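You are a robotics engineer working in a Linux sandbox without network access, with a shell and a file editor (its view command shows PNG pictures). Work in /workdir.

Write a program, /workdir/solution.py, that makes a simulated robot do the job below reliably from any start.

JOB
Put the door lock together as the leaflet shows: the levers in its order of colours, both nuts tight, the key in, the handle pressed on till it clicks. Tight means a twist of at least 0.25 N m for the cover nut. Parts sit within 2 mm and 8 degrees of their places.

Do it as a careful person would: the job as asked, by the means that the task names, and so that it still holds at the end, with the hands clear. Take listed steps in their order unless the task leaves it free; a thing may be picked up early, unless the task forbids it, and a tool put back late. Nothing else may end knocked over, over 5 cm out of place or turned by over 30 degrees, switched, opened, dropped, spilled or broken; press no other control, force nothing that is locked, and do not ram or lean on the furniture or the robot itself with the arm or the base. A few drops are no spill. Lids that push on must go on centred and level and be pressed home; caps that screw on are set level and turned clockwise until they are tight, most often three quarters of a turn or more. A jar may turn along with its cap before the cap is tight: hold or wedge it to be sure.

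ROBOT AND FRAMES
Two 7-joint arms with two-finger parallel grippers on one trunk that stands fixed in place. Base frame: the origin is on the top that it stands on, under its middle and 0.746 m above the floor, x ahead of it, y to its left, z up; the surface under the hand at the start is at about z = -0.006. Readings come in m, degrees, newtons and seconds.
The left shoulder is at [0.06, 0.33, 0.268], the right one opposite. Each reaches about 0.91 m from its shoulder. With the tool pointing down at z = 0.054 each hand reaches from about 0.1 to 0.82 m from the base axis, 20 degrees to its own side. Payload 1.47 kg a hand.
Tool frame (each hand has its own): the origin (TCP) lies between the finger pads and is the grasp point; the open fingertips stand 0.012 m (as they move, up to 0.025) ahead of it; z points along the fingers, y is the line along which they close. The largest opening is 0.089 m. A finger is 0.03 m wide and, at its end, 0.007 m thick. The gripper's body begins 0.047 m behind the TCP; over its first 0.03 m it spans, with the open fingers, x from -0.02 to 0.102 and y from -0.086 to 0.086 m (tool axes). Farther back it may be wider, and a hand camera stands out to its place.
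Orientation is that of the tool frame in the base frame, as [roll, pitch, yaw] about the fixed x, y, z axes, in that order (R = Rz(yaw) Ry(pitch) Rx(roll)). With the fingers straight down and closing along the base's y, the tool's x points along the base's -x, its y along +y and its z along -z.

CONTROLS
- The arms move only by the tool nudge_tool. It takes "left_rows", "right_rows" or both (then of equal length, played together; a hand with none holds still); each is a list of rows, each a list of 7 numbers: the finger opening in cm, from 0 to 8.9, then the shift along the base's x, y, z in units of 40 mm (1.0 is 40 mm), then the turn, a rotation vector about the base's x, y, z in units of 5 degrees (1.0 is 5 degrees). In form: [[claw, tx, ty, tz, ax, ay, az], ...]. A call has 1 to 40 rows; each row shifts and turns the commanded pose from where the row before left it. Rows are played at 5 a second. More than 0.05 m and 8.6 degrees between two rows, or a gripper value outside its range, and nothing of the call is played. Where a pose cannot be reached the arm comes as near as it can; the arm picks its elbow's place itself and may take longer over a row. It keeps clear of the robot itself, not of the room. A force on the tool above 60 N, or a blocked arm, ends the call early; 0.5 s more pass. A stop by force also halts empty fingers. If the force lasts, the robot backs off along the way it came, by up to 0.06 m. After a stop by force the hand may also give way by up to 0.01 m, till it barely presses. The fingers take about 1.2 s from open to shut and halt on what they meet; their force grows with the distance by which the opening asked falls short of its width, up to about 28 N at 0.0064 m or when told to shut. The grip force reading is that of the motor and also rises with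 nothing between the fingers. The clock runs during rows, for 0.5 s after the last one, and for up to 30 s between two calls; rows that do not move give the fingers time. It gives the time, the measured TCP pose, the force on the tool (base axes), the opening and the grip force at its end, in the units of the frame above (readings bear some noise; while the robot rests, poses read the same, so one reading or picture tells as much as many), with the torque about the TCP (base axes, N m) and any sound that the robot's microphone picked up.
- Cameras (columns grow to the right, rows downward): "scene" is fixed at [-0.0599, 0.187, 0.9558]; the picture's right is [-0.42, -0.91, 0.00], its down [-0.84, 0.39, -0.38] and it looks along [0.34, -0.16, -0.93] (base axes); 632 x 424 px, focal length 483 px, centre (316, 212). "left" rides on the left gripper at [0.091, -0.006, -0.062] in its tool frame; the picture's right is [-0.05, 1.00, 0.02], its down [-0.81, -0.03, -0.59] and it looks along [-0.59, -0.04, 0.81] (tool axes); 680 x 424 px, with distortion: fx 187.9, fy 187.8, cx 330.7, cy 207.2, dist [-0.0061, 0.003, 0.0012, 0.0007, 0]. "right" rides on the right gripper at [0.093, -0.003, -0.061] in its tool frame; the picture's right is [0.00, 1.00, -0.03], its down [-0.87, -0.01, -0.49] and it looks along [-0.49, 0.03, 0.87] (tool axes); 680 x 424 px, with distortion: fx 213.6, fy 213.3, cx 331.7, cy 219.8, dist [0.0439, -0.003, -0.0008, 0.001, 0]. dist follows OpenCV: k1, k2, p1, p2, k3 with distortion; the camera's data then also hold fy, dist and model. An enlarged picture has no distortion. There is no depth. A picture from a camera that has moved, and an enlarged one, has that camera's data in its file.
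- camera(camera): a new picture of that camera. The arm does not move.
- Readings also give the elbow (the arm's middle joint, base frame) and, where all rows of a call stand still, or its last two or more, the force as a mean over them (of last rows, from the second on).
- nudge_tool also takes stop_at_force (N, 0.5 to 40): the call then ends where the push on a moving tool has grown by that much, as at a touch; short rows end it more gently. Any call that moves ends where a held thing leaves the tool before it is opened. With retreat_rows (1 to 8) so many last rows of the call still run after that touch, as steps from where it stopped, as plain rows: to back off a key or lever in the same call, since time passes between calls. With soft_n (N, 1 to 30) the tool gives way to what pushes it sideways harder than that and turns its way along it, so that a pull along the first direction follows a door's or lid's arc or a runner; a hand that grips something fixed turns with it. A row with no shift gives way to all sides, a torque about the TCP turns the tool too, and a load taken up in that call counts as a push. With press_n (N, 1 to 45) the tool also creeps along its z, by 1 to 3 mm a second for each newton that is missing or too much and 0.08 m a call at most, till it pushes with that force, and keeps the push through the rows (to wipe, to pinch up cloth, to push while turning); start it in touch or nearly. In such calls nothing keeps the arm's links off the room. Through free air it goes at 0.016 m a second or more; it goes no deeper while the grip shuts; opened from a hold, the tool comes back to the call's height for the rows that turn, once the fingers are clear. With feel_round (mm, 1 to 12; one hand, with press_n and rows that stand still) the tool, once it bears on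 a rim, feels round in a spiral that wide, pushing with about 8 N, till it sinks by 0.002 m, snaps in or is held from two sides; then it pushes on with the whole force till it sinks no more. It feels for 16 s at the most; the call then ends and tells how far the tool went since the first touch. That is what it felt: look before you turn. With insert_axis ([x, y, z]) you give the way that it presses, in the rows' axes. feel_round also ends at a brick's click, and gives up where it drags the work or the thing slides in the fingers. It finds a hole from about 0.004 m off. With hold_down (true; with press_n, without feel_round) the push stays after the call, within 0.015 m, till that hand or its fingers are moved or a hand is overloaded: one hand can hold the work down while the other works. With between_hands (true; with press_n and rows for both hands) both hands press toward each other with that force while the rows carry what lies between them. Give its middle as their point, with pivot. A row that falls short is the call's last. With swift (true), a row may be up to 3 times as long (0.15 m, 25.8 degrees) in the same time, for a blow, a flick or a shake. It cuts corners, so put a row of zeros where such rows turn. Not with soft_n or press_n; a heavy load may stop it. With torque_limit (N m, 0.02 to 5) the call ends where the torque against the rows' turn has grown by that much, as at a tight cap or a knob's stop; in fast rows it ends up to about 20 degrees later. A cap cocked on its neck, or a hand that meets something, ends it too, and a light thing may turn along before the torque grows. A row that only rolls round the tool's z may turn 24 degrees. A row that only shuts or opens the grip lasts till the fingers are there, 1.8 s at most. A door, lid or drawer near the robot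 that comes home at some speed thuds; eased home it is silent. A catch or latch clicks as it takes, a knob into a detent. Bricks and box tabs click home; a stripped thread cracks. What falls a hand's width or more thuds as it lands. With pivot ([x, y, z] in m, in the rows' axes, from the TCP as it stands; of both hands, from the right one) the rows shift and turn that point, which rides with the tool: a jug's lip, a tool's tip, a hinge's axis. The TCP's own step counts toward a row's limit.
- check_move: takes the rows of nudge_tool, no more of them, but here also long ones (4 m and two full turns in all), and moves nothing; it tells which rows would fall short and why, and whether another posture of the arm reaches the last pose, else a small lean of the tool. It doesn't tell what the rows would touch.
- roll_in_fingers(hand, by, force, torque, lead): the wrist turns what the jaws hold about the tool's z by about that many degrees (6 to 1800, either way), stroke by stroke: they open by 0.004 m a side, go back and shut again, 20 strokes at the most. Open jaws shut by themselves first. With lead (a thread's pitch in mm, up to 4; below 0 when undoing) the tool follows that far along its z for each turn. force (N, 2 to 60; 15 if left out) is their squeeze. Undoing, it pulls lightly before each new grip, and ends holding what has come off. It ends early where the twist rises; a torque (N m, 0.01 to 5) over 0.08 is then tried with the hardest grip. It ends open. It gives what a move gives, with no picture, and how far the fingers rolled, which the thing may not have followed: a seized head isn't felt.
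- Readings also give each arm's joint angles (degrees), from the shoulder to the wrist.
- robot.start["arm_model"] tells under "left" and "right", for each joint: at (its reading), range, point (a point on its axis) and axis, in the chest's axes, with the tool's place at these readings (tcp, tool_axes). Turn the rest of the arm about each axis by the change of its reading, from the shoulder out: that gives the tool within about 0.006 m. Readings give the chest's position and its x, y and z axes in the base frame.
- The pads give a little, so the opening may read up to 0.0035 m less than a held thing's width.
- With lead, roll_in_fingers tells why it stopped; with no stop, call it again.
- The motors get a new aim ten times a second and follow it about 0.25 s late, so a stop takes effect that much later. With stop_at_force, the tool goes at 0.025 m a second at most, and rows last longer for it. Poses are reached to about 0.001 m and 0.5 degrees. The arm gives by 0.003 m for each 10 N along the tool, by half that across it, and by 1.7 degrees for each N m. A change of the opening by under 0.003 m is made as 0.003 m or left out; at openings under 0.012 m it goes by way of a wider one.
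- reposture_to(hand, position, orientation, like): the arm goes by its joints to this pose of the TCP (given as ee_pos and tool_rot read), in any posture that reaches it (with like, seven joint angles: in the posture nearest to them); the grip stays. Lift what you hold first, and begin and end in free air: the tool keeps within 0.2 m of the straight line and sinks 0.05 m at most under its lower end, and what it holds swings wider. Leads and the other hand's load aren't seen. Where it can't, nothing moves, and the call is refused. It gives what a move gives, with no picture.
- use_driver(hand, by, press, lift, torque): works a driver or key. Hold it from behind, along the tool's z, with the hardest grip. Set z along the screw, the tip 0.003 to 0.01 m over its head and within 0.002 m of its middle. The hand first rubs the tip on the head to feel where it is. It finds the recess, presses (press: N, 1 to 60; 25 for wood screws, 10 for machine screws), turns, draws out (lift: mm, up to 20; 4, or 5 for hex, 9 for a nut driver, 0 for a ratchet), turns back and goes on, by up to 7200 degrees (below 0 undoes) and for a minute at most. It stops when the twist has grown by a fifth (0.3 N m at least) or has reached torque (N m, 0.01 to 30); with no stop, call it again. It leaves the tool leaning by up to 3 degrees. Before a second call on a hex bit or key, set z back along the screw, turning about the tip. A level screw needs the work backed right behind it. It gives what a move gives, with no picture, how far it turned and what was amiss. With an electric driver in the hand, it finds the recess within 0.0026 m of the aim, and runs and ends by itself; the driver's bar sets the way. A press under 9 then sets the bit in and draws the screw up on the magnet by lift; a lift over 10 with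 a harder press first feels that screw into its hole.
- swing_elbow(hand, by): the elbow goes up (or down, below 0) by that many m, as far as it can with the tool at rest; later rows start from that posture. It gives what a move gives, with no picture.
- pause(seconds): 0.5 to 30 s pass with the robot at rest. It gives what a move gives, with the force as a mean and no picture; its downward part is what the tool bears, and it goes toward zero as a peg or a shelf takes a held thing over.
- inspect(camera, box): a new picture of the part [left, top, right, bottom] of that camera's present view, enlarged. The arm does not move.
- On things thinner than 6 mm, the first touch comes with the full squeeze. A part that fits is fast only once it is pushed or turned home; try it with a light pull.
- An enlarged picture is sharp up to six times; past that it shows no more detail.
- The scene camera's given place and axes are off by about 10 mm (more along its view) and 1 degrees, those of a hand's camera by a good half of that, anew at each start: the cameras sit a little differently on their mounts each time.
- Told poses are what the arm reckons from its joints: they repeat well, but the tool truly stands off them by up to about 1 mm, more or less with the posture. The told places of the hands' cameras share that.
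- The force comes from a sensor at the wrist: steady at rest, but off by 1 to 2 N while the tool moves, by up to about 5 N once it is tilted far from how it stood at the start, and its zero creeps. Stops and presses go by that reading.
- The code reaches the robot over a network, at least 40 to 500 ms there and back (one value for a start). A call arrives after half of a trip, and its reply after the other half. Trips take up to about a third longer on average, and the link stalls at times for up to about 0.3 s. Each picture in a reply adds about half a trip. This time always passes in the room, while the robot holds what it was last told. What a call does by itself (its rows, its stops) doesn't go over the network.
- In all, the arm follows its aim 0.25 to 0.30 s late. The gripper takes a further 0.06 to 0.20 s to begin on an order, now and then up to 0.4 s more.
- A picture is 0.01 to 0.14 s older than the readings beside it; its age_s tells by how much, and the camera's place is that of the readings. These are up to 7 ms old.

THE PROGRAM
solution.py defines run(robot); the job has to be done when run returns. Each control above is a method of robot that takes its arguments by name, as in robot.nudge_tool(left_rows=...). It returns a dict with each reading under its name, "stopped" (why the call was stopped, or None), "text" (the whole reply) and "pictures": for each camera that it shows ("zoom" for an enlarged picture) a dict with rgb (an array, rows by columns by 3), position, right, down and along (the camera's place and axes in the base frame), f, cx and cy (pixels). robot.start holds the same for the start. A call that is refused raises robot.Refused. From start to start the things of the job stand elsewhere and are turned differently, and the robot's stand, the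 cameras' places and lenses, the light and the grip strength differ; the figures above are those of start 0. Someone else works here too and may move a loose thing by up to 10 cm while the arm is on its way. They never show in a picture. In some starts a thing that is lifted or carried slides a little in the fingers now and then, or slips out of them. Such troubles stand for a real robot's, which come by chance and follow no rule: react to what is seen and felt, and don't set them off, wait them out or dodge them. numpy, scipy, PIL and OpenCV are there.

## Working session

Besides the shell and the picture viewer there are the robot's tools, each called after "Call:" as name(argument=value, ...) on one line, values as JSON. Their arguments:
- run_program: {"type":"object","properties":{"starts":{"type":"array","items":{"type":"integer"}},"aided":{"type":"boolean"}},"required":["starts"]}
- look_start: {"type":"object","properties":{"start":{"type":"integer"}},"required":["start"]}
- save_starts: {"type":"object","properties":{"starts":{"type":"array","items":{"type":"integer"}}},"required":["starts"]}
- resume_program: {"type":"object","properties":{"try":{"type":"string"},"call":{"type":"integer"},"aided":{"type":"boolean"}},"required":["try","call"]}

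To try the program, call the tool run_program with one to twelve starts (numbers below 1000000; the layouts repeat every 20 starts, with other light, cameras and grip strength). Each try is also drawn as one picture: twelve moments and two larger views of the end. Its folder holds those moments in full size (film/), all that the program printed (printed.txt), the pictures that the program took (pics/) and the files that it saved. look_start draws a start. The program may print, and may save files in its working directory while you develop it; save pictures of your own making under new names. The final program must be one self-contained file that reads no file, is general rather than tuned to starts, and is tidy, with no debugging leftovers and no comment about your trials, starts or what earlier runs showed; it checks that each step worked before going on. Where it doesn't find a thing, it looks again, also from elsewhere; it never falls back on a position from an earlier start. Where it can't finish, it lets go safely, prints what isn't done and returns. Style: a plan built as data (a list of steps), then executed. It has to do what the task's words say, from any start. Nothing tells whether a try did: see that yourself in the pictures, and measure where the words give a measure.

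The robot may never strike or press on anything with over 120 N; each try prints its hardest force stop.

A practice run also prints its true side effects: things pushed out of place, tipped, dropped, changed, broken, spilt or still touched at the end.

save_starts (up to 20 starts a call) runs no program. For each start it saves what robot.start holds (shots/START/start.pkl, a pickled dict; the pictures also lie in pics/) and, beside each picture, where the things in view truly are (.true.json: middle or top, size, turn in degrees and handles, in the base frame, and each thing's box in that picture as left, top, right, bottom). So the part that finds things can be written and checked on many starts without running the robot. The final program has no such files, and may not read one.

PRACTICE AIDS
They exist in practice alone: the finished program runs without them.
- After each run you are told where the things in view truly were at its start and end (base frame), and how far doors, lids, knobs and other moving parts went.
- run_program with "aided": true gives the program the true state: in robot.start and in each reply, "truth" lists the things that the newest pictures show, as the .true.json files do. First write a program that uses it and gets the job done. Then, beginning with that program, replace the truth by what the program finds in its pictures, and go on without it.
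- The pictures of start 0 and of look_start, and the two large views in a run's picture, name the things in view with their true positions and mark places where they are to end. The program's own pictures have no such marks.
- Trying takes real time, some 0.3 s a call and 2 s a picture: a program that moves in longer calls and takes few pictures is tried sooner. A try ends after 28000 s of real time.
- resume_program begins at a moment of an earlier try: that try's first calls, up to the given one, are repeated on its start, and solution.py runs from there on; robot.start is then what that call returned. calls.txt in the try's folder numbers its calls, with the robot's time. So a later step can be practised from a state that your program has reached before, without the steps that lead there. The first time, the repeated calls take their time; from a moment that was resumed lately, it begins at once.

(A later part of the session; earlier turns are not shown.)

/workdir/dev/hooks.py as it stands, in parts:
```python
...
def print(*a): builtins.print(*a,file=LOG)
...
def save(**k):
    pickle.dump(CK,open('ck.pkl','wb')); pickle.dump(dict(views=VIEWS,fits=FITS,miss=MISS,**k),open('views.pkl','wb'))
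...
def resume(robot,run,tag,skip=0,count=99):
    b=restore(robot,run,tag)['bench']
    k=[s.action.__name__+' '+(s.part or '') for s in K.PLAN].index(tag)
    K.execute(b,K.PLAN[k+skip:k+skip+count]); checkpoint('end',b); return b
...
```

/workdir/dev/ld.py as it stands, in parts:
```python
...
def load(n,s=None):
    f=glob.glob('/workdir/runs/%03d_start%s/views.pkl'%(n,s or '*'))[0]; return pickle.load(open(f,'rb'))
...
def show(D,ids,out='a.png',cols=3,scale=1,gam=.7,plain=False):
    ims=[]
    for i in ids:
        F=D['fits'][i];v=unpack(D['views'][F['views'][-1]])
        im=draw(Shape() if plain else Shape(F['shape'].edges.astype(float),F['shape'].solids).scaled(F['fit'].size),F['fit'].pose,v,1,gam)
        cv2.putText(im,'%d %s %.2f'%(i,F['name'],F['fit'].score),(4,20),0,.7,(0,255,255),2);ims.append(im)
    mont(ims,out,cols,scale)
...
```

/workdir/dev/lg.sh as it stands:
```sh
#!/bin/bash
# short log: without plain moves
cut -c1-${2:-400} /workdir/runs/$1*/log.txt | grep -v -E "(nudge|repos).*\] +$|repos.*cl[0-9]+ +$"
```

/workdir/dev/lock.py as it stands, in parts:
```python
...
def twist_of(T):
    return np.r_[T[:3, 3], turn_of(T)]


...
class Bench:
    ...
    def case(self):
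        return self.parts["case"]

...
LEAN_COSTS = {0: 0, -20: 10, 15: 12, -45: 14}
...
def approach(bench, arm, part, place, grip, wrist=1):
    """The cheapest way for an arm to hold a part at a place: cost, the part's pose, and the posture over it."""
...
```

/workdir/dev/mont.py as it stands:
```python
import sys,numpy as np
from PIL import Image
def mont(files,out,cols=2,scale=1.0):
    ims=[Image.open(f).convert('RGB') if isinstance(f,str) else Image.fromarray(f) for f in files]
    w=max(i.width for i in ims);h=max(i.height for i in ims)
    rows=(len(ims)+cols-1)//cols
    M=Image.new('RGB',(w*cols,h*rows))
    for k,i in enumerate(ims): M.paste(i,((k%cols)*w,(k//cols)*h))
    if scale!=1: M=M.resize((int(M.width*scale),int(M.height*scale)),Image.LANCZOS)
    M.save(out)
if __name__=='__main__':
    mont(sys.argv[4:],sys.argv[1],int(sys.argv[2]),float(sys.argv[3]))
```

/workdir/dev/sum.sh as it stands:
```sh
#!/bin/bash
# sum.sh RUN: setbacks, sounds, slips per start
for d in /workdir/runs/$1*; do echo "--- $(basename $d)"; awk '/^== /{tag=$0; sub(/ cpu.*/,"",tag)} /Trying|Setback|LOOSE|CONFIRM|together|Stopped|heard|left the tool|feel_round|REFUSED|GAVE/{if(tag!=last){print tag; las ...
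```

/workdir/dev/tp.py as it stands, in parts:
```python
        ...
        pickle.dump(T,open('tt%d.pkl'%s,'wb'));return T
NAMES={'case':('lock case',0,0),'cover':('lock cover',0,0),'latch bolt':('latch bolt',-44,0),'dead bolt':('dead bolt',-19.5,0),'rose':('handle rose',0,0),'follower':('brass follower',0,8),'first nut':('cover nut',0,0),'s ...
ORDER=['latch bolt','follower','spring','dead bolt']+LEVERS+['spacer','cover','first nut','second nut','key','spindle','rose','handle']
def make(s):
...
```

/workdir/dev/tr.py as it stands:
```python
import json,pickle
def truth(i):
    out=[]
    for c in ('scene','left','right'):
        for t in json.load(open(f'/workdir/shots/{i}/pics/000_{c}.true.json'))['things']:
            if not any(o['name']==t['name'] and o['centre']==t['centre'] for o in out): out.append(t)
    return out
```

```bash
cd /workdir/dev; export OMP_NUM_THREADS=1; cat > t12.py <<'EOF'
from tp import *
b=make(35);P=b.parts['follower'];print(twist_of(P.place),twist_of(b.case.place),b.room.right,b.room.back)
for lean in LEAN_COSTS:
  for arm in b.arms:
    print(lean,arm.hand,[(round(approach(b,arm,P,P.place,replace(g,lean=lean))[0],0),round(approach(b,arm,P,b.case.place@P.seat,replace(g,lean=lean))[0],0)) for g in P.grips].__repr__().replace('np.float64',''))
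for n,p in b.parts.items():
    if not p.lost: print(n,twist_of(p.place).round())
EOF
python t12.py; cd ..; cat > solution.py <<'EOF'
import sys; sys.path.insert(0,'/workdir/dev')
import hooks
def run(robot):
    try: hooks.resume(robot,'033_start45','set_in cover')
    finally: hooks.save()
EOF
```

```text
[118.15 264.47  -8.     0.     0.   -79.  ] [268. -41.  -8.  -0.  -0. -99.] -455.54884509765213 682.0017339709134
0 left [(inf, (1.0)), (inf, (2.0)), (inf, (9.0)), (inf, (3.0)), (inf, (9.0)), (inf, (11.0)), (inf, (3.0)), (inf, (8.0))]
0 right [((inf), (2.0)), ((inf), (3.0)), ((inf), (9.0)), ((inf), (3.0)), ((inf), (9.0)), ((inf), (9.0)), ((inf), (3.0)), ((inf), (11.0))]
-20 left [(inf, (1.0)), ((inf), (2.0)), (inf, (2.0)), (inf, (4.0)), ((inf), (1.0)), ((inf), (3.0)), ((inf), (4.0)), (inf, (1.0))]
-20 right [((inf), (2.0)), ((inf), (3.0)), ((inf), (1.0)), ((inf), (4.0)), ((inf), (4.0)), ((inf), (2.0)), ((inf), (4.0)), ((inf), (3.0))]
15 left [((inf), (6.0)), (inf, (5.0)), ((inf), (4.0)), ((inf), (4.0)), (inf, (3.0)), (inf, (4.0)), (inf, (4.0)), ((inf), (2.0))]
15 right [((inf), (7.0)), ((inf), (6.0)), ((inf), (3.0)), ((inf), (5.0)), ((inf), (3.0)), ((inf), (4.0)), ((inf), (4.0)), ((inf), (7.0))]
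-45 left [((inf), (4.0)), ((inf), (4.0)), (inf, (7.0)), ((inf), (10.0)), ((inf), (10.0)), ((inf), (2.0)), ((inf), (6.0)), ((inf), (3.0))]
-45 right [(inf, (2.0)), ((inf), (9.0)), (inf, (2.0)), ((inf), (8.0)), ((inf), (14.0)), ((inf), (4.0)), ((inf), (6.0)), (inf, (3.0))]
case [268. -41.  -8.  -0.  -0. -99.]
stand [ 416. -230.   -8.   -0.   -0.  -97.]
cover [ 282. -224.    7.    0.    0.   71.]
latch bolt [446.  -4.  -8.   0.   0.  87.]
dead bolt [364. -47.  -8.   0.   0.  93.]
first lever [246. 166.   7.  -0.  -0. -93.]
second lever [406. 167.   7.   0.   0. -89.]
third lever [303. 166.   7.  -0.  -0. -94.]
fourth lever [354. 167.   7.  -0.  -0. -93.]
rose [354. 290.  -8.   0.   0. -34.]
follower [118. 264.  -8.   0.   0. -79.]
first nut [386. 372.  -8.   0.   0. 122.]
second nut [448. 292.  -8.   0.   0.  92.]
spacer [ 268.  310.   -8.   -0.   -0. -117.]
handle [ 438. -293.   12.   -0.   -0.  -97.]
spring [ 412. -277.   18.    0.    0.   79.]
key [ 399. -213.   -5.   -0.   -0.  -97.]
spindle [ 405. -161.   -5.    0.    0.  160.]
```

Call:
resume_program(try="033_start45", call=320)

```text
start 45: the program ran to its end; ended at 1454 s after 674 calls; force stops 0; side effects: none; picture: runs/034_start45/film.png
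truly, at the start (base frame, m): lock case middle [0.315, 0.05, 0.011], turned -90.0 degrees; red lock lever middle [0.219, 0.184, 0.007], turned 129.0 degrees; yellow lock lever middle [0.319, 0.246, 0.007], turned 125.0 degrees; green lock lever middle [0.263, 0.216, 0.007], turned -60.0 degrees; blue lock lever middle [0.166, 0.152, 0.007], turned -55.0 degrees; latch bolt middle [0.428, 0.031, 0.001], turned -97.0 degrees; dead bolt middle [0.484, 0.092, 0.002], turned -88.0 degrees; brass follower middle [0.215, 0.376, 0.004], turned -118.0 degrees; nylon spacer middle [0.415, 0.316, -0.005], turned -122.0 degrees; handle rose middle [0.467, 0.305, -0.004], turned -94.0 degrees; lock cover middle [0.305, -0.178, 0.015], turned 99.0 degrees; square spindle middle [0.428, -0.126, 0.023], turned -156.0 degrees; door key middle [0.438, -0.177, 0.032], turned -78.0 degrees; coil spring middle [0.466, -0.227, 0.018], turned 113.0 degrees; cover nut middle [0.388, 0.399, 0.001], turned 136.0 degrees; cover nut middle [0.449, 0.253, 0.001], turned 110.0 degrees
truly, at the end (base frame, m): lock case middle [0.318, 0.044, 0.011], turned -83.0 degrees; red lock lever middle [0.308, 0.03, 0.0], turned -84.0 degrees; yellow lock lever middle [0.308, 0.03, 0.003], turned -84.0 degrees; green lock lever middle [0.308, 0.03, 0.006], turned -85.0 degrees; blue lock lever middle [0.326, 0.041, 0.003], turned -85.0 degrees; latch bolt middle [0.35, 0.035, 0.004], turned -83.0 degrees; dead bolt middle [0.31, 0.011, 0.004], turned -83.0 degrees; brass follower middle [0.328, 0.094, 0.007], turned -87.0 degrees; nylon spacer middle [0.306, 0.08, -0.003], turned 12.0 degrees; handle rose middle [0.321, 0.093, 0.023], turned -93.0 degrees; lock cover middle [0.319, 0.043, 0.023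], turned -83.0 degrees; square spindle middle [0.32, 0.093, 0.022], turned -87.0 degrees; door key middle [0.287, 0.022, 0.031], turned -84.0 degrees; coil spring middle [0.349, 0.007, 0.006], turned -84.0 degrees; cover nut middle [0.288, -0.015, 0.029], turned 88.0 degrees; cover nut middle [0.339, 0.063, 0.029], turned -3.0 degrees
```

```bash
cd /workdir; cat runs/034_start45/printed.txt | tail; dev/sum.sh 034; head -5 runs/033_start45/calls.txt; ls runs/033_start45 runs/034_start45; dev/lg.sh 034 190 | head -150
```

```text
--- 034_start45
== set_in cover call 321
   #345 t478 l nudge [315.5  40.3  45.3] g32.4 F [ 0.  -0.5 -0.3] {'press_n': 5, 'insert_axis': [0, 0, -1], 'feel_round': 3} the left tool went since the first touch: [0.
== set_in second nut call 557
PRINT Setback: the second nut is not where it should be.
      fit45 v50 second nut: 0.75 seen 420 [ 0.02 -0.07 -0.6   0.01 -0.01  0.15] 0.0s CONFIRM
== set_in handle call 880
   #882 REFUSED the robot refused reposture_to: it found no way there; nothing moved
   #884 REFUSED the robot refused reposture_to: it found no way there; nothing moved
   #886 REFUSED the robot refused reposture_to: it found no way there; nothing moved
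PRINT Setback: the robot refused reposture_to: it found no way there; nothing moved.
   #915 t1301 l nudge [320.2 100.1 107.2] g17.6 F [-0.3 -0.7  3.6] {'press_n': 5, 'insert_axis': [0, 0, -1], 'feel_round': 3} the left tool went since the first touch: [0
PRINT Setback: the handle does not go in.
   #932 t1335 l nudge [320.3  99.9 106.8] g17.6 F [-0.5 -1.   3.1] {'press_n': 5, 'insert_axis': [0, 0, -1], 'feel_round': 3} the left tool went since the first touch: [0
PRINT Setback: the handle does not go in.
   #949 t1368 l nudge [320.7 100.2 106.8] g17.6 F [-0.2 -1.1  3.4] {'press_n': 5, 'insert_axis': [0, 0, -1], 'feel_round': 3} the left tool went since the first touch: [0
PRINT Setback: the handle does not go in.
   #966 t1401 l nudge [319.9 100.2 106.8] g17.6 F [ 0.1 -0.8  3.2] {'press_n': 5, 'insert_axis': [0, 0, -1], 'feel_round': 3} the left tool went since the first touch: [0
PRINT Setback: the handle does not go in.
   #983 t1434 l nudge [319.7 100.6 107. ] g17.6 F [-0.2 -0.8  3.7] {'press_n': 5, 'insert_axis': [0, 0, -1], 'feel_round': 3} the left tool went since the first touch: [-
PRINT Setback: the handle does not go in.
PRINT Stopped: 6 attempts to put the handle on failed. Not done: put the handle on, press the handle home, bring the hands clear.
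1 0.1 s camera
2 0.2 s camera
3 4.2 s reposture_to
4 6.8 s reposture_to
5 6.8 s inspect
runs/033_start45:
calls.txt
ck.pkl
film
film.png
log.txt
pics
printed.txt
solution.py
views.pkl

runs/034_start45:
calls.txt
ck.pkl
film
film.png
log.txt
pics
printed.txt
solution.py
views.pkl
== set_in cover call 321 cpu 0
   choose left [  8.  -3.   4.   0.   0. -90.] lean 0 at [ 305. -180.   10.   -0.    0.   99.]
      fit0 v0 cover: 0.78 seen 370 [ 2.13 -1.51 -0.43 -0.28 -0.05  0.08] 0.1s 
      fit1 v1 cover: 0.77 seen 334 [-0.21  0.51 -0.46 -0.04 -0.12 -0.03] 0.1s 
   #328 t449 l pause [ 306.7 -169.8   47.9] g45.2 F [ 0.2 -0.5 -0.1] {'seconds': 0.6} 
   #329 t450 l nudge [ 306.6 -169.7   37.1] g45.2 F [ 0.  -0.4  0.3] {'stop_at_force': 5} 
   #332 t455 l pause [ 306.8 -169.9   82.2] g32.4 F [ 0.4 -0.3 -1.3] {'seconds': 0.6} 
      fit2 v2 cover: 0.74 seen 299 [-0.02 -0.4   0.06 -0.21  0.21  0.03] 0.1s 
      held [ 0.4  -0.02 -0.12 -0.21 -0.21  0.03] to seat [ 230.71  -13.17   76.5    -0.28    0.3  -170.79]
      fit3 v3 cover: 0.67 seen 299 [ 0.02  0.11 -0.05  0.1   0.02  0.02] 1.8s 
      held [ 0.29 -0.01 -0.18 -0.23 -0.11  0.05] to seat [-0.28 -0.2  80.66 -0.27  0.18  0.35]
      fit4 v4 case: 0.46 seen 1028 [ 4.07 -1.19 -0.06 -0.06  0.01  0.26] 3.1s 
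      fit5 v5 cover: 0.71 seen 299 [-0.05 -0.04  0.   -0.03  0.02  0.02] 1.8s 
      held [ 0.32 -0.06 -0.17 -0.25 -0.14  0.07] to seat [ 0.06 -0.71 29.67 -0.09  0.12  0.14]
      fit6 v6 case: 0.55 seen 440 [ 0.24  0.56  0.25 -0.04  0.01 -0.19] 0.1s 
   #342 t471 l pause [314.   41.6  62.6] g32.4 F [ 0.1 -0.6 -0.7] {'seconds': 0.6} 
   #343 t475 l nudge [314.3  41.   50.5] g32.4 F [ 0.1 -0.6  0.8] {'stop_at_force': 4.0} stopped in row 15 (left hand) TOUCH
      fit7 v7 cover: 0.75 seen 289 [ 0.02 -0.08  0.06 -0.01 -0.02 -0.02] 0.1s 
      held [ 0.41 -0.03 -0.11 -0.23 -0.15  0.05] to seat [ 0.52 -0.27  5.04 -0.09  0.15  0.33]
   #345 t478 l nudge [315.5  40.3  45.3] g32.4 F [ 0.  -0.5 -0.3] {'press_n': 5, 'insert_axis': [0, 0, -1], 'feel_round': 3} the left tool went since the first touch: [0.0012, -0.0007, -0.00
      fit8 v8 cover: 0.73 seen 280 [-0.01 -0.    0.06 -0.1   0.06 -0.  ] 0.1s 
      held [ 0.41 -0.05 -0.06 -0.3  -0.25  0.05] to seat [ 1.2   1.07 -0.31 -0.56  0.04 -0.07]
   DEPTH [ 1.2   1.07 -0.31 -0.56  0.04 -0.07]
      fit9 v9 case: 0.49 seen 580 [ 1.26 -0.03 -0.24 -0.01  0.    0.01] 2.9s 
      fit10 v10 cover: 0.70 seen 353 [ 0.22  0.25  0.16 -0.51  0.02 -0.1 ] 2.0s 
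   FITTED cover [ 0.22  0.2   0.16 -0.51  0.02 -0.1 ]
== set_in first nut call 351 cpu 13
   choose left [ 0.  0. 12.  0.  0.  0.] lean 0 at [448. 254.  -7.  -0.  -0.  45.]
      fit11 v11 first nut: 0.65 seen 176 [ 1.61 -1.23  0.11 -0.01  0.02 -0.02] 0.4s 
      fit12 v12 first nut: 0.77 seen 157 [-0.2  -0.27 -0.27  0.01 -0.1  -0.04] 0.0s 
   #358 t498 l pause [449.  253.3  39.6] g34.8 F [ 0.  -0.6  0.1] {'seconds': 0.6} 
   #359 t499 l nudge [448.9 253.5  29.3] g34.8 F [-0.1 -0.4  0.3] {'stop_at_force': 5} 
   #362 t504 l pause [449.6 253.3  73.9] g22.8 F [-0.3 -0.4 -0.6] {'seconds': 0.6} 
      fit13 v13 first nut: 0.73 seen 150 [ 0.09  0.07 -0.09  0.03 -0.32 -0.04] 0.0s 
      held [ 0.1   0.07 -0.21  0.03 -0.32 -0.04] to seat [211.38  54.12  59.77   0.12  -0.26  -0.22]
      fit14 v14 first nut: 0.70 seen 150 [-0.05  0.01 -0.04  0.06  0.03 -0.03] 1.0s 
      held [ 0.05  0.08 -0.25  0.09 -0.29 -0.07] to seat [ 0.66  0.23 71.79  0.18 -0.32  0.09]
      fit15 v15 case: 0.53 seen 541 [-0.68  1.52 -0.35  0.02  0.01  0.1 ] 0.1s 
      fit16 v16 first nut: 0.74 seen 150 [-0.1   0.02 -0.07  0.02  0.04 -0.03] 0.0s 
      held [-0.06  0.1  -0.32  0.11 -0.25 -0.1 ] to seat [-0.68 -0.27 20.7  -0.04  0.24  0.02]
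      fit17 v17 case: 0.50 seen 492 [-0.13 -0.4  -0.11  0.04  0.02  0.01] 3.2s 
   #372 t516 l pause [340.3  65.8  70.8] g22.8 F [-0.2 -0.5 -0.4] {'seconds': 0.6} 
   #373 t519 l nudge [340.3  65.8  63.8] g22.8 F [ 0.  -0.6 -2.5] {'stop_at_force': 4.0} stopped in row 8 (left hand) TOUCH
   DEPTH [-0.49 -0.04  1.69 -0.05  0.18 -0.04]
      fit18 v18 case: 0.48 seen 531 [ 0.38 -0.08  0.25  0.02  0.02  0.03] 3.1s 
      fit19 v19 first nut: 0.71 seen 164 [-0.91  0.27  0.12  0.01  0.17 -0.03] 1.0s 
   FITTED first nut [-0.94  0.27  0.12  0.01  0.17 -0.03]
== tighten first nut call 377 cpu 24
      fit20 v20 case: 0.57 seen 641 [-0.83  0.21  0.43  0.03  0.01  0.05] 0.1s 
      fit21 v21 first nut: 0.71 seen 159 [ 0.01 -0.02  1.63 -0.01 -0.02 -0.02] 0.2s 
      fit22 v22 case: 0.58 seen 597 [ 0.01  0.1  -0.04  0.02 -0.   -0.12] 0.1s 
      fit23 v23 first nut: 0.73 seen 152 [-0.03 -0.07 -0.11  0.13  0.11 -0.08] 0.0s 
   #389 t547 r nudge [367.8 -22.2  39.9] g0.0 F [ 0.1 -0.4  0.9] {'stop_at_force': 4} stopped in row 11 (right hand) TOUCH
   #390 t549 r nudge [370.5 -19.7  39.7] g0.0 F [-1.2 -0.6 24.8] {'press_n': 25, 'insert_axis': [0, 0, -1], 'hold_down': True} 
      fit24 v24 case: 0.58 seen 581 [-2.16  2.41 -0.53  0.06  0.02  0.29] 0.1s 
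      fit25 v25 first nut: 0.76 seen 142 [ 0.02 -0.02  0.19  0.11  0.17 -0.  ] 0.0s 
   #395 t554 l nudge [342.6  68.1  56.5] g22.8 F [ 2.6 -2.4 -0.1] {'torque_limit': 0.25} 
   #399 t560 l nudge [343.   68.   56.3] g22.8 F [ 2.  -2.3  0.1] {'torque_limit': 0.25} 
   #403 t567 l nudge [342.8  68.2  56.1] g22.8 F [ 1.8 -3.9 -0.3] {'torque_limit': 0.25} 
   #407 t573 l nudge [342.5  68.3  55.7] g22.8 F [ 1.  -2.1  0.2] {'torque_limit': 0.25} 
      fit26 v26 case: 0.53 seen 401 [-0.34 -0.83  0.18 -0.    0.03  0.59] 0.1s 
      fit27 v27 first nut: 0.74 seen 148 [ 0.02 -0.27 -0.98  0.07  0.19  0.28] 0.0s 
   #414 t580 l nudge [342.2  68.3  56.3] g22.8 F [ 2.4 -2.4  0.3] {'torque_limit': 0.25} 
   #418 t586 l nudge [342.1  68.1  56.3] g22.8 F [ 2.3 -2.2  0.1] {'torque_limit': 0.25} 
   #422 t592 l nudge [342.1  68.4  56.5] g22.8 F [ 2.5 -2.5  0. ] {'torque_limit': 0.25} 
   #426 t599 l nudge [342.2  68.4  56.6] g22.8 F [ 2.2 -2.6  0.3] {'torque_limit': 0.25} 
      fit28 v28 case: 0.52 seen 403 [ 0.29 -0.49  0.01 -0.02  0.01  0.75] 0.1s 
      fit29 v29 first nut: 0.76 seen 148 [ 0.01 -0.06 -1.07 -0.02  0.18 -0.01] 0.0s 
   #433 t606 l nudge [341.3  68.5  56.3] g22.8 F [ 3.3 -2.3  0.2] {'torque_limit': 0.25} 
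   #437 t613 l nudge [340.8  68.8  55.8] g22.8 F [ 2.5 -3.4  0.3] {'torque_limit': 0.25} 
   #441 t620 l nudge [340.5  68.6  55.7] g22.4 F [ 1.4 -1.4  0.1] {'torque_limit': 0.25} 
   #445 t626 l nudge [341.2  68.6  55.9] g22.4 F [ 2.7 -1.5  0.1] {'torque_limit': 0.25} 
      fit30 v30 case: 0.52 seen 397 [ 0.05 -1.6   0.17 -0.01  0.04  0.7 ] 0.1s 
      fit31 v31 first nut: 0.75 seen 148 [ 0.04  0.31 -1.08 -0.14  0.19 -0.02] 0.0s 
   #452 t634 l nudge [338.9  68.5  56.5] g22.4 F [ 3.3 -2.7  0.1] {'torque_limit': 0.25} 
   #456 t640 l nudge [339.5  68.6  57. ] g22.4 F [ 2.3 -2.2  0.2] {'torque_limit': 0.25} 
   #460 t647 l nudge [339.3  68.5  56.5] g22.4 F [ 1.7 -2.   0.2] {'torque_limit': 0.25} 
   #464 t653 l nudge [338.8  68.4  56.2] g22.4 F [ 3.3 -2.4  0.4] {'torque_limit': 0.25} 
      fit32 v32 case: 0.54 seen 393 [ 0.12 -1.38  0.05 -0.01  0.01  0.88] 0.1s 
      fit33 v33 first nut: 0.78 seen 149 [ 0.03 -0.11 -0.98  0.04  0.2   0.04] 0.0s 
   #471 t660 l nudge [337.7  68.6  57. ] g22.4 F [ 3.5 -3.6  0. ] {'torque_limit': 0.25} 
   #475 t667 l nudge [337.6  68.4  56.4] g22.4 F [ 2.  -1.9  0.2] {'torque_limit': 0.25} 
   #479 t674 l nudge [337.5  68.2  56.6] g22.4 F [ 2.7 -2.1  0.2] {'torque_limit': 0.25} 
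   #483 t680 l nudge [337.9  68.3  56.9] g22.4 F [ 2.9 -1.5  0.2] {'torque_limit': 0.25} 
      fit34 v34 case: 0.53 seen 394 [ 0.63 -0.39 -0.04 -0.    0.02  0.75] 0.1s 
      fit35 v35 first nut: 0.77 seen 149 [ 0.03 -0.12 -1.08  0.04  0.22  0.14] 0.0s 
   #490 t687 l nudge [337.3  68.3  57. ] g22.4 F [ 2.4 -1.7  0.1] {'torque_limit': 0.25} 
   #494 t693 l nudge [337.3  68.2  56.5] g22.4 F [ 2.6 -1.7  0.5] {'torque_limit': 0.25} 
   #498 t700 l nudge [336.7  68.1  56.4] g22.4 F [ 1.  -3.8  0.3] {'torque_limit': 0.25} 
   #502 t706 l nudge [337.1  68.3  56.8] g22.4 F [ 1.6 -1.6  0.2] {'torque_limit': 0.25} 
      fit36 v36 case: 0.57 seen 398 [-0.19  0.18  0.27 -0.01  0.01  0.45] 0.1s 
      fit37 v37 first nut: 0.76 seen 149 [ 0.04 -0.61 -0.85  0.21  0.39  0.26] 0.2s 
   #509 t714 l nudge [337.2  68.2  56.5] g22.4 F [ 2.7 -2.5  0.1] {'torque_limit': 0.25} 
   #513 t720 l nudge [337.3  68.1  56.7] g22.8 F [ 2.4 -2.   0.1] {'torque_limit': 0.25} 
   #517 t726 l nudge [337.2  68.4  57. ] g22.8 F [ 2.6 -1.9  0.1] {'torque_limit': 0.25} 
   #521 t733 l nudge [337.   68.4  56.9] g22.8 F [ 2.1 -1.2  0.1] {'torque_limit': 0.25} 
      fit38 v38 case: 0.56 seen 394 [ 0.09 -1.21 -0.14  0.    0.    0.45] 0.1s 
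      fit39 v39 first nut: 0.74 seen 150 [ 0.03 -0.58 -0.98  0.17  0.3   0.28] 0.2s 
   #528 t740 l nudge [335.6  68.7  57.3] g22.8 F [-0.6 -1.9  0. ] {'torque_limit': 0.25} stopped in row 5 (left hand): the torque grew by the amount asked; the commanded pose is now the meas
      fit40 v40 case: 0.58 seen 392 [0.41 0.22 0.12 0.   0.03 0.04] 0.1s 
      fit41 v41 first nut: 0.78 seen 149 [ 0.07 -0.6  -0.1   0.15  0.37  0.07] 0.2s 
   #534 t750 l nudge [336.5  68.7  56.5] g22.4 F [ 2.2 -4.4 -0.1] {'torque_limit': 0.5} 
   #538 t759 l nudge [336.5  69.1  56.3] g22.4 F [ 2.4 -3.7  0. ] {'torque_limit': 0.5} 
   #542 t768 l nudge [336.1  69.   56.5] g22.4 F [ 2.2 -4.2  0.2] {'torque_limit': 0.5} 
   #546 t777 l nudge [336.2  68.9  56.4] g22.4 F [ 2.1 -4.2 -0.2] {'torque_limit': 0.5} 
   #550 t782 l nudge [336.6  69.8  56.1] g22.8 F [-1.  -2.3  0.4] {'torque_limit': 0.25} stopped in row 2 (left hand): the torque grew by the amount asked; the commanded pose is now the meas
      fit42 v42 case: 0.56 seen 643 [ 1.25 -1.5   0.16  0.01 -0.   -2.51] 0.1s 
== set_in second nut call 557 cpu 34
   choose left [ 0.  0. 12.  0.  0.  0.] lean 0 at [386. 399.  -7.  -0.   0. -60.]
      fit43 v43 second nut: 0.76 seen 177 [ 2.15  2.28 -0.06 -0.01  0.01  0.1 ] 0.0s 
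      fit44 v44 second nut: 0.18 seen 157 [ 0.27  1.36 -0.06  0.   -0.    0.03] 0.3s 
PRINT Setback: the second nut is not where it should be.
   cand second nut 0.77(298,400,-6 y0 t0) 0.31(384,544,-7 y0 t0) 0s
      fit45 v50 second nut: 0.75 seen 420 [ 0.02 -0.07 -0.6   0.01 -0.01  0.15] 0.0s CONFIRM
   choose left [ 0.  0. 12.  0.  0.  0.] lean 0 at [298. 401.  -8.   0.   0. -90.]
      fit46 v51 second nut: 0.77 seen 176 [ 0.18  1.23 -0.06 -0.    0.01 -0.02] 0.0s 
      fit47 v52 second nut: 0.84 seen 156 [-0.77  0.33 -0.22  0.   -0.03  0.  ] 0.0s 
   #587 t830 l pause [299.3 401.8  39.8] g36.0 F [ 0.  -1.   0.1] {'seconds': 0.6} 
   #588 t832 l nudge [300.1 401.3  28.7] g36.0 F [-0.1 -0.9  0. ] {'stop_at_force': 5} 
   #591 t836 l pause [299.2 401.6  74. ] g22.8 F [ 0.1 -0.8 -0.6] {'seconds': 0.6} 
      fit48 v53 second nut: 0.77 seen 150 [ 0.13  0.04  0.02  0.07 -0.34 -0.02] 0.0s 
      held [ 0.13  0.05  0.17  0.07 -0.34 -0.02] to seat [-407.37   41.26   58.18   -0.42   -0.53   -3.05]
      fit49 v54 second nut: 0.75 seen 150 [ 0.02 -0.    0.03  0.04  0.19 -0.02] 0.0s 
      held [ 0.15  0.05  0.2   0.11 -0.15 -0.05] to seat [ 0.39  0.29 71.61 -0.21 -0.04 -0.1 ]
      fit50 v55 case: 0.58 seen 489 [ 1.76 -0.   -0.68  0.01 -0.04 -0.14] 0.1s 
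      fit51 v56 second nut: 0.77 seen 150 [ 0.    0.    0.01  0.04 -0.02 -0.02] 0.0s 
      held [ 0.15  0.05  0.21  0.15 -0.16 -0.06] to seat [ 0.34  0.38 20.53 -0.15  0.03  0.01]
      fit52 v57 case: 0.55 seen 433 [-0.56 -0.48 -0.51 -0.01 -0.01 -0.3 ] 0.1s 
   #601 t845 l pause [277.9  -8.7  69.6] g22.8 F [-0.1 -0.7 -0.4] {'seconds': 0.6} 
   #602 t847 l nudge [278.2  -9.1  63.4] g22.8 F [-0.1 -0.8  0.3] {'stop_at_force': 4.0} stopped in row 8 (left hand) TOUCH
   DEPTH [ 0.45 -0.27  2.39 -0.08 -0.02  0.25]
      fit53 v58 case: 0.51 seen 488 [ 0.7  -0.26  0.32  0.02  0.01  0.13] 0.1s 
      fit54 v59 second nut: 0.56 seen 163 [-1.25  0.22  0.13 -0.02  0.12  0.01] 0.9s 
   FITTED second nut [-1.28  0.21  0.13 -0.02  0.12  0.01]
== tighten second nut call 606 cpu 39
      fit55 v60 case: 0.58 seen 601 [-0.39 -0.41  0.78 -0.01  0.01  1.2 ] 0.1s 
      fit56 v61 second nut: 0.62 seen 157 [-0.07 -0.09 -0.58  0.18 -0.11 -0.05] 0.2s 
      fit57 v62 case: 0.60 seen 540 [ 0.19 -0.48 -0.26 -0.01 -0.02 -0.11] 0.1s 
      fit58 v63 second nut: 0.74 seen 147 [-0.48  0.23  0.99  0.03 -0.25  0.21] 0.2s 
   #621 t880 l nudge [356.6 113.4  47.7] g0.0 F [ 0.  -0.5  0.5] {'stop_at_force': 4} stopped in row 8 (left hand) TOUCH
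   #622 t882 l nudge [359.7 112.4  47. ] g0.0 F [-2.5  0.  25.7] {'press_n': 25, 'insert_axis': [0, 0, -1], 'hold_down': True} 
      fit59 v64 case: 0.65 seen 512 [ 1.06  2.93  0.17 -0.04 -0.03 -0.66] 0.1s 
      fit60 v65 second nut: 0.75 seen 137 [-0.39  0.17  0.32 -0.08 -0.13 -0.25] 0.2s 
   #627 t887 r nudge [280.6 -10.1  56.6] g22.8 F [2.1 3.2 0.6] {'torque_limit': 0.25} 
   #631 t894 r nudge [280.9  -9.7  56.2] g22.4 F [2.1 2.  0.7] {'torque_limit': 0.25} 
   #635 t900 r nudge [280.7  -9.5  56.5] g22.4 F [1.8 2.  0.8] {'torque_limit': 0.25} 
   #639 t906 r nudge [280.4  -9.8  55.7] g22.4 F [2.9 4.1 0.4] {'torque_limit': 0.25} 
      fit61 v66 case: 0.68 seen 403 [ 1.1   1.15 -0.58  0.06  0.03 -0.3 ] 0.1s 
      fit62 v67 second nut: 0.73 seen 145 [-0.42 -0.12 -0.12 -0.06 -0.14  0.31] 0.0s 
   #646 t914 r nudge [281.3 -11.1  54.9] g22.4 F [2.7 3.3 0.5] {'torque_limit': 0.25} 
```

View /workdir/runs/034_start45/film.png

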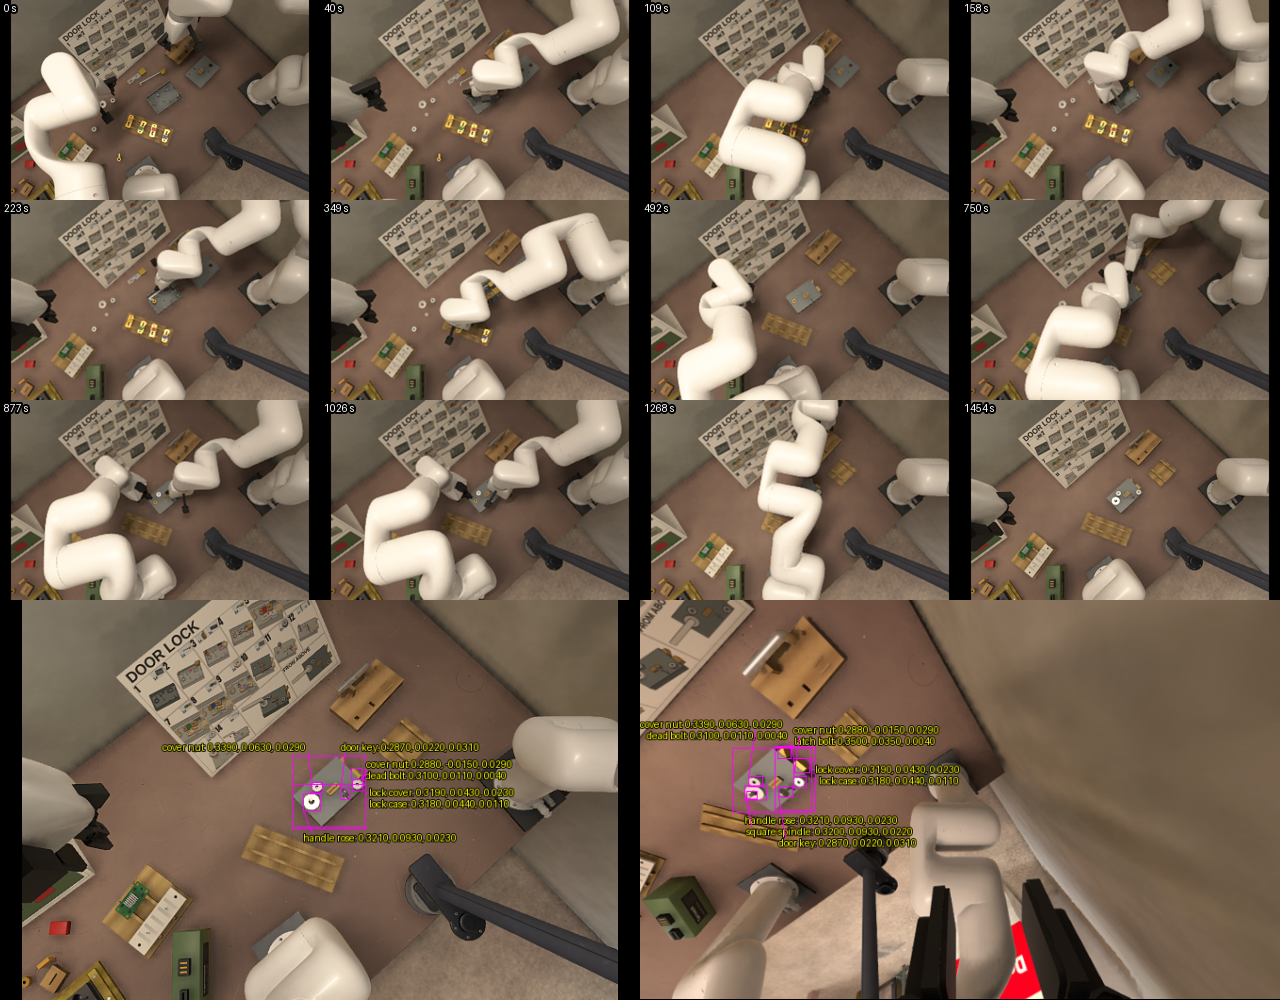

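```bash
cd /workdir; dev/lg.sh 034 330 | awk '/== set_in key/{p=1} p' | grep -v pause | head -112 | cut -c1-330
```

```text
== set_in key call 789 cpu 50
   choose left [  0.   0.  51.   0.   0. -90.] lean 0 at [ 437. -178.   -5.   -0.    0.  -78.]
      fit78 v83 stand: 0.67 seen 507 [-1.5  -0.57  0.25 -0.01  0.01 -0.13] 0.1s 
      fit79 v84 key: 0.71 seen 71 [ 0.36  0.57 -0.15 -1.14  0.17 -0.34] 1.0s 
      fit80 v85 stand: 0.67 seen 466 [-0.26  0.6  -0.19 -0.03  0.03 -0.  ] 0.1s 
      fit81 v86 key: 0.74 seen 87 [ 0.35 -0.08 -0.04  0.08 -0.2  -0.25] 0.0s 
   #800 t1144 l nudge [ 438.3 -176.8   70.2] g18.0 F [-0.3 -1.1  0.1] {'stop_at_force': 5} 
      fit82 v87 key: 0.55 seen 83 [ 0.08 -0.12  0.   -0.21  0.03 -0.07] 0.9s 
      held [ 0.08  0.09  0.42 -0.03 -0.21 -0.07] to seat [215.26 128.46  91.56  -0.67  -0.04   4.89]
      fit83 v88 key: 0.59 seen 84 [ 0.07 -0.69 -0.12  0.66 -0.04  0.19] 0.9s 
      held [0.95 0.15 0.3  0.01 0.45 0.12] to seat [  0.18  -0.5  103.02   0.45  -0.09  -0.12]
      fit84 v89 case: 0.53 seen 641 [ 0.42 -0.38  0.16 -0.02 -0.01 -0.18] 0.1s 
      fit85 v90 cover: 0.82 seen 335 [ 0.12  0.34 -0.09 -0.27 -0.19  0.1 ] 0.1s 
      fit86 v91 key: 0.66 seen 84 [-0.03 -0.23 -0.02 -0.15  0.09  0.  ] 0.9s 
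      held [ 1.14  0.14  0.28 -0.08  0.3   0.13] to seat [ 0.62 -0.   39.1  -0.23 -0.14 -0.01]
      fit87 v92 case: 0.56 seen 571 [-0.33  0.28 -0.16  0.02  0.01  0.06] 0.1s 
      fit88 v93 cover: 0.75 seen 286 [ 0.21 -0.05  0.06  0.02  0.   -0.07] 0.1s 
   #817 t1167 l nudge [287.2  22.6  70.7] g4.0 F [-0.3 -0.8  0. ] {'stop_at_force': 4.0} stopped in row 31 (left hand) TOUCH
   DEPTH [ 1.39  0.71  0.4  -0.27 -0.07 -0.16]
      fit89 v94 case: 0.61 seen 587 [ 1.1   1.31 -0.15 -0.    0.01  0.31] 0.1s 
      fit90 v95 key: 0.71 seen 72 [ 0.21  0.2   0.01 -0.09 -0.21 -1.03] 0.9s 
   FITTED key [ 0.34  0.14  0.01 -0.09 -0.21 -1.03]
== set_in spindle call 821 cpu 55
   choose left [ 0.  0. 42.  0.  0.  0.] lean 0 at [ 427. -125.   -5.   -0.    0.  -66.]
      fit91 v96 stand: 0.66 seen 381 [ 0.56  0.54  0.21 -0.01 -0.    0.03] 0.0s 
      fit92 v97 spindle: 0.76 seen 45 [ 0.    0.22  0.02 -0.1   0.    0.24] 0.0s 
      fit93 v98 stand: 0.63 seen 401 [-0.32 -0.02  0.16 -0.01 -0.01 -0.04] 0.1s 
      fit94 v99 spindle: 0.68 seen 36 [-0.04  0.07 -0.02  0.08 -0.13  0.09] 0.8s 
   #831 t1181 l nudge [ 427.5 -125.6   62.1] g20.8 F [-0.4 -1.1  0. ] {'stop_at_force': 5} 
      fit95 v100 spindle: 0.72 seen 37 [ 3.03  0.01 -0.09 -0.23  7.62 -0.07] 0.8s 
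      held [ 4.94  0.07  0.01 -0.23  7.62 -0.07] to seat [228.79  81.78  96.56  -1.1    7.64   4.73]
      fit96 v101 spindle: 0.81 seen 31 [-2.96  0.12  0.03  0.02 -7.21  0.03] 0.8s 
      held [ 0.2   0.19  0.56 -0.21  0.41 -0.03] to seat [ -0.02   0.73 103.11  -0.21   0.39  -0.  ]
      fit97 v102 case: 0.61 seen 640 [-0.55  1.84  0.03  0.02  0.01 -0.17] 0.1s 
      fit98 v103 follower: 0.78 seen 139 [-0.42  0.48  0.    0.   -0.04 -0.13] 0.0s 
      fit99 v104 spindle: 0.77 seen 38 [ 0.05  0.01 -0.09 -0.01  0.38 -0.  ] 0.0s 
      held [ 0.35  0.2   0.47 -0.22  0.79 -0.04] to seat [ 0.17 -0.34 39.33  0.03  0.29 -0.44]
      fit100 v105 case: 0.61 seen 564 [-0.03 -0.16  0.1   0.04  0.01 -0.02] 0.1s 
      fit101 v106 follower: 0.80 seen 115 [ 0.07 -0.24  0.02  0.02 -0.02  0.13] 0.0s 
   #848 t1204 l nudge [320.9  92.8  61.9] g7.6 F [-0.7 -0.7  0.4] {'stop_at_force': 4.0} stopped in row 30 (left hand) TOUCH
   DEPTH [-0.24 -0.81  0.2   0.    0.21 -0.45]
      fit102 v107 case: 0.60 seen 595 [-0.03 -0.05 -0.11  0.03  0.02  0.09] 0.1s 
      fit103 v108 spindle: 0.75 seen 31 [ 0.18 -0.56 -0.   -0.07 -0.04 -0.22] 0.0s 
   FITTED spindle [ 0.2  -0.6  -0.   -0.07 -0.04 -0.22]
== set_in rose call 852 cpu 59
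   choose left [0. 0. 1. 0. 0. 0.] lean 0 at [465. 305.  -8.  -0.   0. -75.]
      fit104 v109 rose: 0.89 seen 301 [ 2.07  2.25  0.   -0.01 -0.14 -0.01] 0.0s 
      fit105 v110 rose: 0.94 seen 249 [-0.45  0.15 -0.41 -0.02 -0.22  0.02] 0.0s 
   #860 t1220 l nudge [467.5 304.3  14.5] g52.8 F [-0.3 -0.9 -0.4] {'stop_at_force': 3} 
      fit106 v111 rose: 0.82 seen 225 [-0.17  0.01 -0.79 -0.06 -0.71 -0.  ] 0.0s 
      held [-0.12  0.01  1.76 -0.06 -0.71 -0.  ] to seat [-142.74  213.78   73.94   -0.49   -0.89   -6.13]
      fit107 v112 rose: 0.82 seen 225 [-0.29  0.01 -0.26 -0.04  0.13  0.01] 0.0s 
      held [-0.41  0.01  1.5  -0.1  -0.57  0.01] to seat [ 0.02  0.52 79.77 -0.1  -0.53  0.25]
      fit108 v113 case: 0.62 seen 504 [ 1.1  -0.71  0.24 -0.   -0.03 -0.15] 0.1s 
      fit109 v114 spindle: 0.79 seen 40 [-0.22 -0.02  0.01  0.17  0.28 -0.13] 0.0s 
      fit110 v115 rose: 0.83 seen 225 [-0.12 -0.   -0.09  0.01  0.13  0.02] 0.0s 
      held [-0.54  0.01  1.41 -0.09 -0.45  0.03] to seat [ 0.02  0.79 46.34  0.15  0.15 -0.41]
      fit111 v116 case: 0.64 seen 440 [-0.12  0.12 -0.01  0.01 -0.05  0.04] 0.1s 
      fit112 v117 spindle: 0.74 seen 21 [-0.18 -0.16  0.    0.02 -0.02 -0.13] 0.1s 
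   #876 t1242 l nudge [321.3  91.4  43.9] g40.0 F [-0.2 -1.   0.5] {'stop_at_force': 4.0} stopped in row 37 (left hand) TOUCH
   DEPTH [ 0.86  0.2   0.69  0.16  0.13 -0.58]
      fit113 v118 case: 0.62 seen 509 [ 0.25  0.12 -0.12 -0.   -0.04 -0.12] 0.1s 
      fit114 v119 rose: 0.82 seen 234 [ 0.62  0.18  0.12 -0.11  0.11  0.02] 0.0s 
   FITTED rose [ 0.61  0.18  0.12 -0.11  0.11  0.02]
== set_in handle call 880 cpu 62
   choose right [-12.   0.  30.   0.   0. 180.] lean 0 at [ 509. -218.   12.   -0.    0.  -82.]
   #882 REFUSED the robot refused reposture_to: it found no way there; nothing moved
   #884 REFUSED the robot refused reposture_to: it found no way there; nothing moved
   #886 REFUSED the robot refused reposture_to: it found no way there; nothing moved
PRINT Setback: the robot refused reposture_to: it found no way there; nothing moved.
   choose left [-12.   0.  30.   0.   0.   0.] lean 0 at [ 509. -218.   12.   -0.    0.  -82.]
      fit115 v120 stand: 0.62 seen 419 [ 0.8  -0.19 -0.06 -0.01 -0.02  0.19] 0.1s 
      fit116 v121 handle: 0.61 seen 187 [-0.14 -0.15 -0.01 -0.25 -0.36 -0.23] 1.3s 
      fit117 v122 stand: 0.66 seen 386 [-0.38  0.   -0.09 -0.01 -0.02 -0.04] 0.1s 
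      fit118 v123 handle: 0.63 seen 198 [-2.84  0.01  0.29  0.57 -2.5  -0.05] 1.3s 
   #897 t1265 l nudge [ 506.1 -202.    69.2] g30.4 F [-0.2 -1.  -0.3] {'stop_at_force': 5} 
      fit119 v124 handle: 0.59 seen 173 [-0.2  -0.12  0.25 -0.25  0.22 -0.09] 1.3s 
      held [-0.17 -0.16  0.39 -0.25  0.22 -0.09] to seat [328.02 151.76  64.76  -0.48  -2.77   1.91]
      fit120 v125 handle: 0.49 seen 193 [-0.03 -0.01  0.1  -0.02  0.11  0.1 ] 1.2s 
      held [-0.19 -0.11  0.42 -0.28  0.33  0.01] to seat [-0.56 -0.29 70.35 -0.45  0.51  0.02]
      fit121 v126 case: 0.59 seen 552 [ 0.15 -0.18  0.66  0.01 -0.01  0.11] 0.1s 
      fit122 v127 spindle: 0.62 seen 34 [ 0.33 -0.7  -0.02  0.46 -0.35  0.2 ] 0.1s 
      fit123 v128 handle: 0.54 seen 193 [ 0.03  0.02 -0.02  0.03 -0.08  0.01] 1.3s 
      held [-0.17 -0.08  0.44 -0.25  0.25  0.02] to seat [ 1.69  0.31 38.29 -0.03  0.01 -0.09]
      fit124 v129 case: 0.60 seen 483 [-0.27 -0.04 -0.42  0.01 -0.02 -0.01] 0.1s 
      fit125 v130 spindle: 0.53 seen 25 [ 0.07  0.34  0.01 -0.39 -0.04  0.05] 0.1s 
   #913 t1283 l nudge [319.4 102.6 106.9] g17.6 F [-0.5 -1.3  0.1] {'stop_at_force': 4.0} stopped in row 6 (left hand) TOUCH
      fit126 v131 handle: 0.57 seen 193 [ 0.02  0.06  0.11  0.06  0.06 -0.06] 1.3s 
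      held [-0.14 -0.06  0.52 -0.2   0.31 -0.04] to seat [ 1.98  0.15 24.37  0.01  0.07 -0.11]
   #915 t1301 l nudge [320.2 100.1 107.2] g17.6 F [-0.3 -0.7  3.6] {'press_n': 5, 'insert_axis': [0, 0, -1], 'feel_round': 3} the left tool went since the first touch: [0.0002, -0.0019, 0.0]
      fit127 v132 handle: 0.59 seen 193 [ 0.04 -0.08 -0.02  0.   -0.09  0.1 ] 1.2s 
      held [-0.11 -0.07  0.56 -0.19  0.22  0.07] to seat [ 4.87  0.43 24.25  0.05 -0.24 -1.24]
PRINT Setback: the handle does not go in.
      fit128 v133 handle: 0.53 seen 193 [ 0.01 -0.07 -0.   -0.01 -0.02  0.08] 1.3s 
      held [-0.1  -0.09  0.57 -0.21  0.2   0.15] to seat [-0.28  0.61 70.58 -0.4   0.17  0.37]
      fit129 v134 case: 0.62 seen 559 [ 0.09 -0.08  0.63  0.01 -0.01  0.18] 0.1s 
      fit130 v135 spindle: 0.64 seen 33 [-0.09 -0.35 -0.01  0.26  0.26 -0.23] 0.1s 
      fit131 v136 handle: 0.57 seen 193 [ 0.03  0.08 -0.03  0.11 -0.05  0.01] 1.2s 
      held [-0.08 -0.01  0.57 -0.09  0.15  0.16] to seat [ 1.73  0.82 37.95 -0.24  0.04 -0.34]
      fit132 v137 case: 0.59 seen 479 [ 0.13  0.27 -0.25  0.02 -0.02 -0.03] 0.1s 
      fit133 v138 spindle: 0.56 seen 25 [-0.1   0.3   0.01 -0.33  0.23 -0.4 ] 0.1s 
   #930 t1316 l nudge [319.6 102.8 106.9] g17.6 F [-0.3 -1.3  0.3] {'stop_at_force': 4.0} stopped in row 6 (left hand) TOUCH
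      fit134 v139 handle: 0.61 seen 193 [ 0.01  0.04  0.07  0.08  0.06 -0.04] 1.3s 
      held [-0.06 -0.    0.6  -0.01  0.21  0.11] to seat [ 1.39  0.11 23.89 -0.15  0.07 -0.85]
   #932 t1335 l nudge [320.3  99.9 106.8] g17.6 F [-0.5 -1.   3.1] {'press_n': 5, 'insert_axis': [0, 0, -1], 'feel_round': 3} the left tool went since the first touch: [0.0001, -0.0024, 0.0]
      fit135 v140 handle: 0.59 seen 193 [-0.04 -0.02 -0.    0.07 -0.02  0.02] 1.2s 
      held [-0.1  -0.01  0.61  0.06  0.19  0.13] to seat [ 4.71  0.41 24.18  0.01 -0.12 -1.44]
PRINT Setback: the handle does not go in.
      fit136 v141 handle: 0.53 seen 193 [ 0.07 -0.07  0.   -0.06 -0.01  0.03] 1.2s 
      held [-0.04 -0.06  0.62  0.    0.18  0.17] to seat [-0.1   0.46 69.72  0.05  0.19  0.06]
      fit137 v142 case: 0.60 seen 541 [ 0.18 -0.15  0.19  0.02 -0.01  0.06] 0.1s 
      fit138 v143 spindle: 0.67 seen 33 [ 0.2  -0.4  -0.    0.27  0.03 -1.71] 0.1s 
```

```bash
cd /workdir/dev; export OMP_NUM_THREADS=1; grep "#915\|#932" ../runs/034_start45/log.txt | cut -c100-; python -c "
from ld import *
D=load(34);show(D,[103,109,122,125,126,127,118,98,95],'a.png',3,.75)"
```

```text
, 0, -1], 'feel_round': 3} the left tool went since the first touch: [0.0002, -0.0019, 0.0]
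, 0, -1], 'feel_round': 3} the left tool went since the first touch: [0.0001, -0.0024, 0.0]
```

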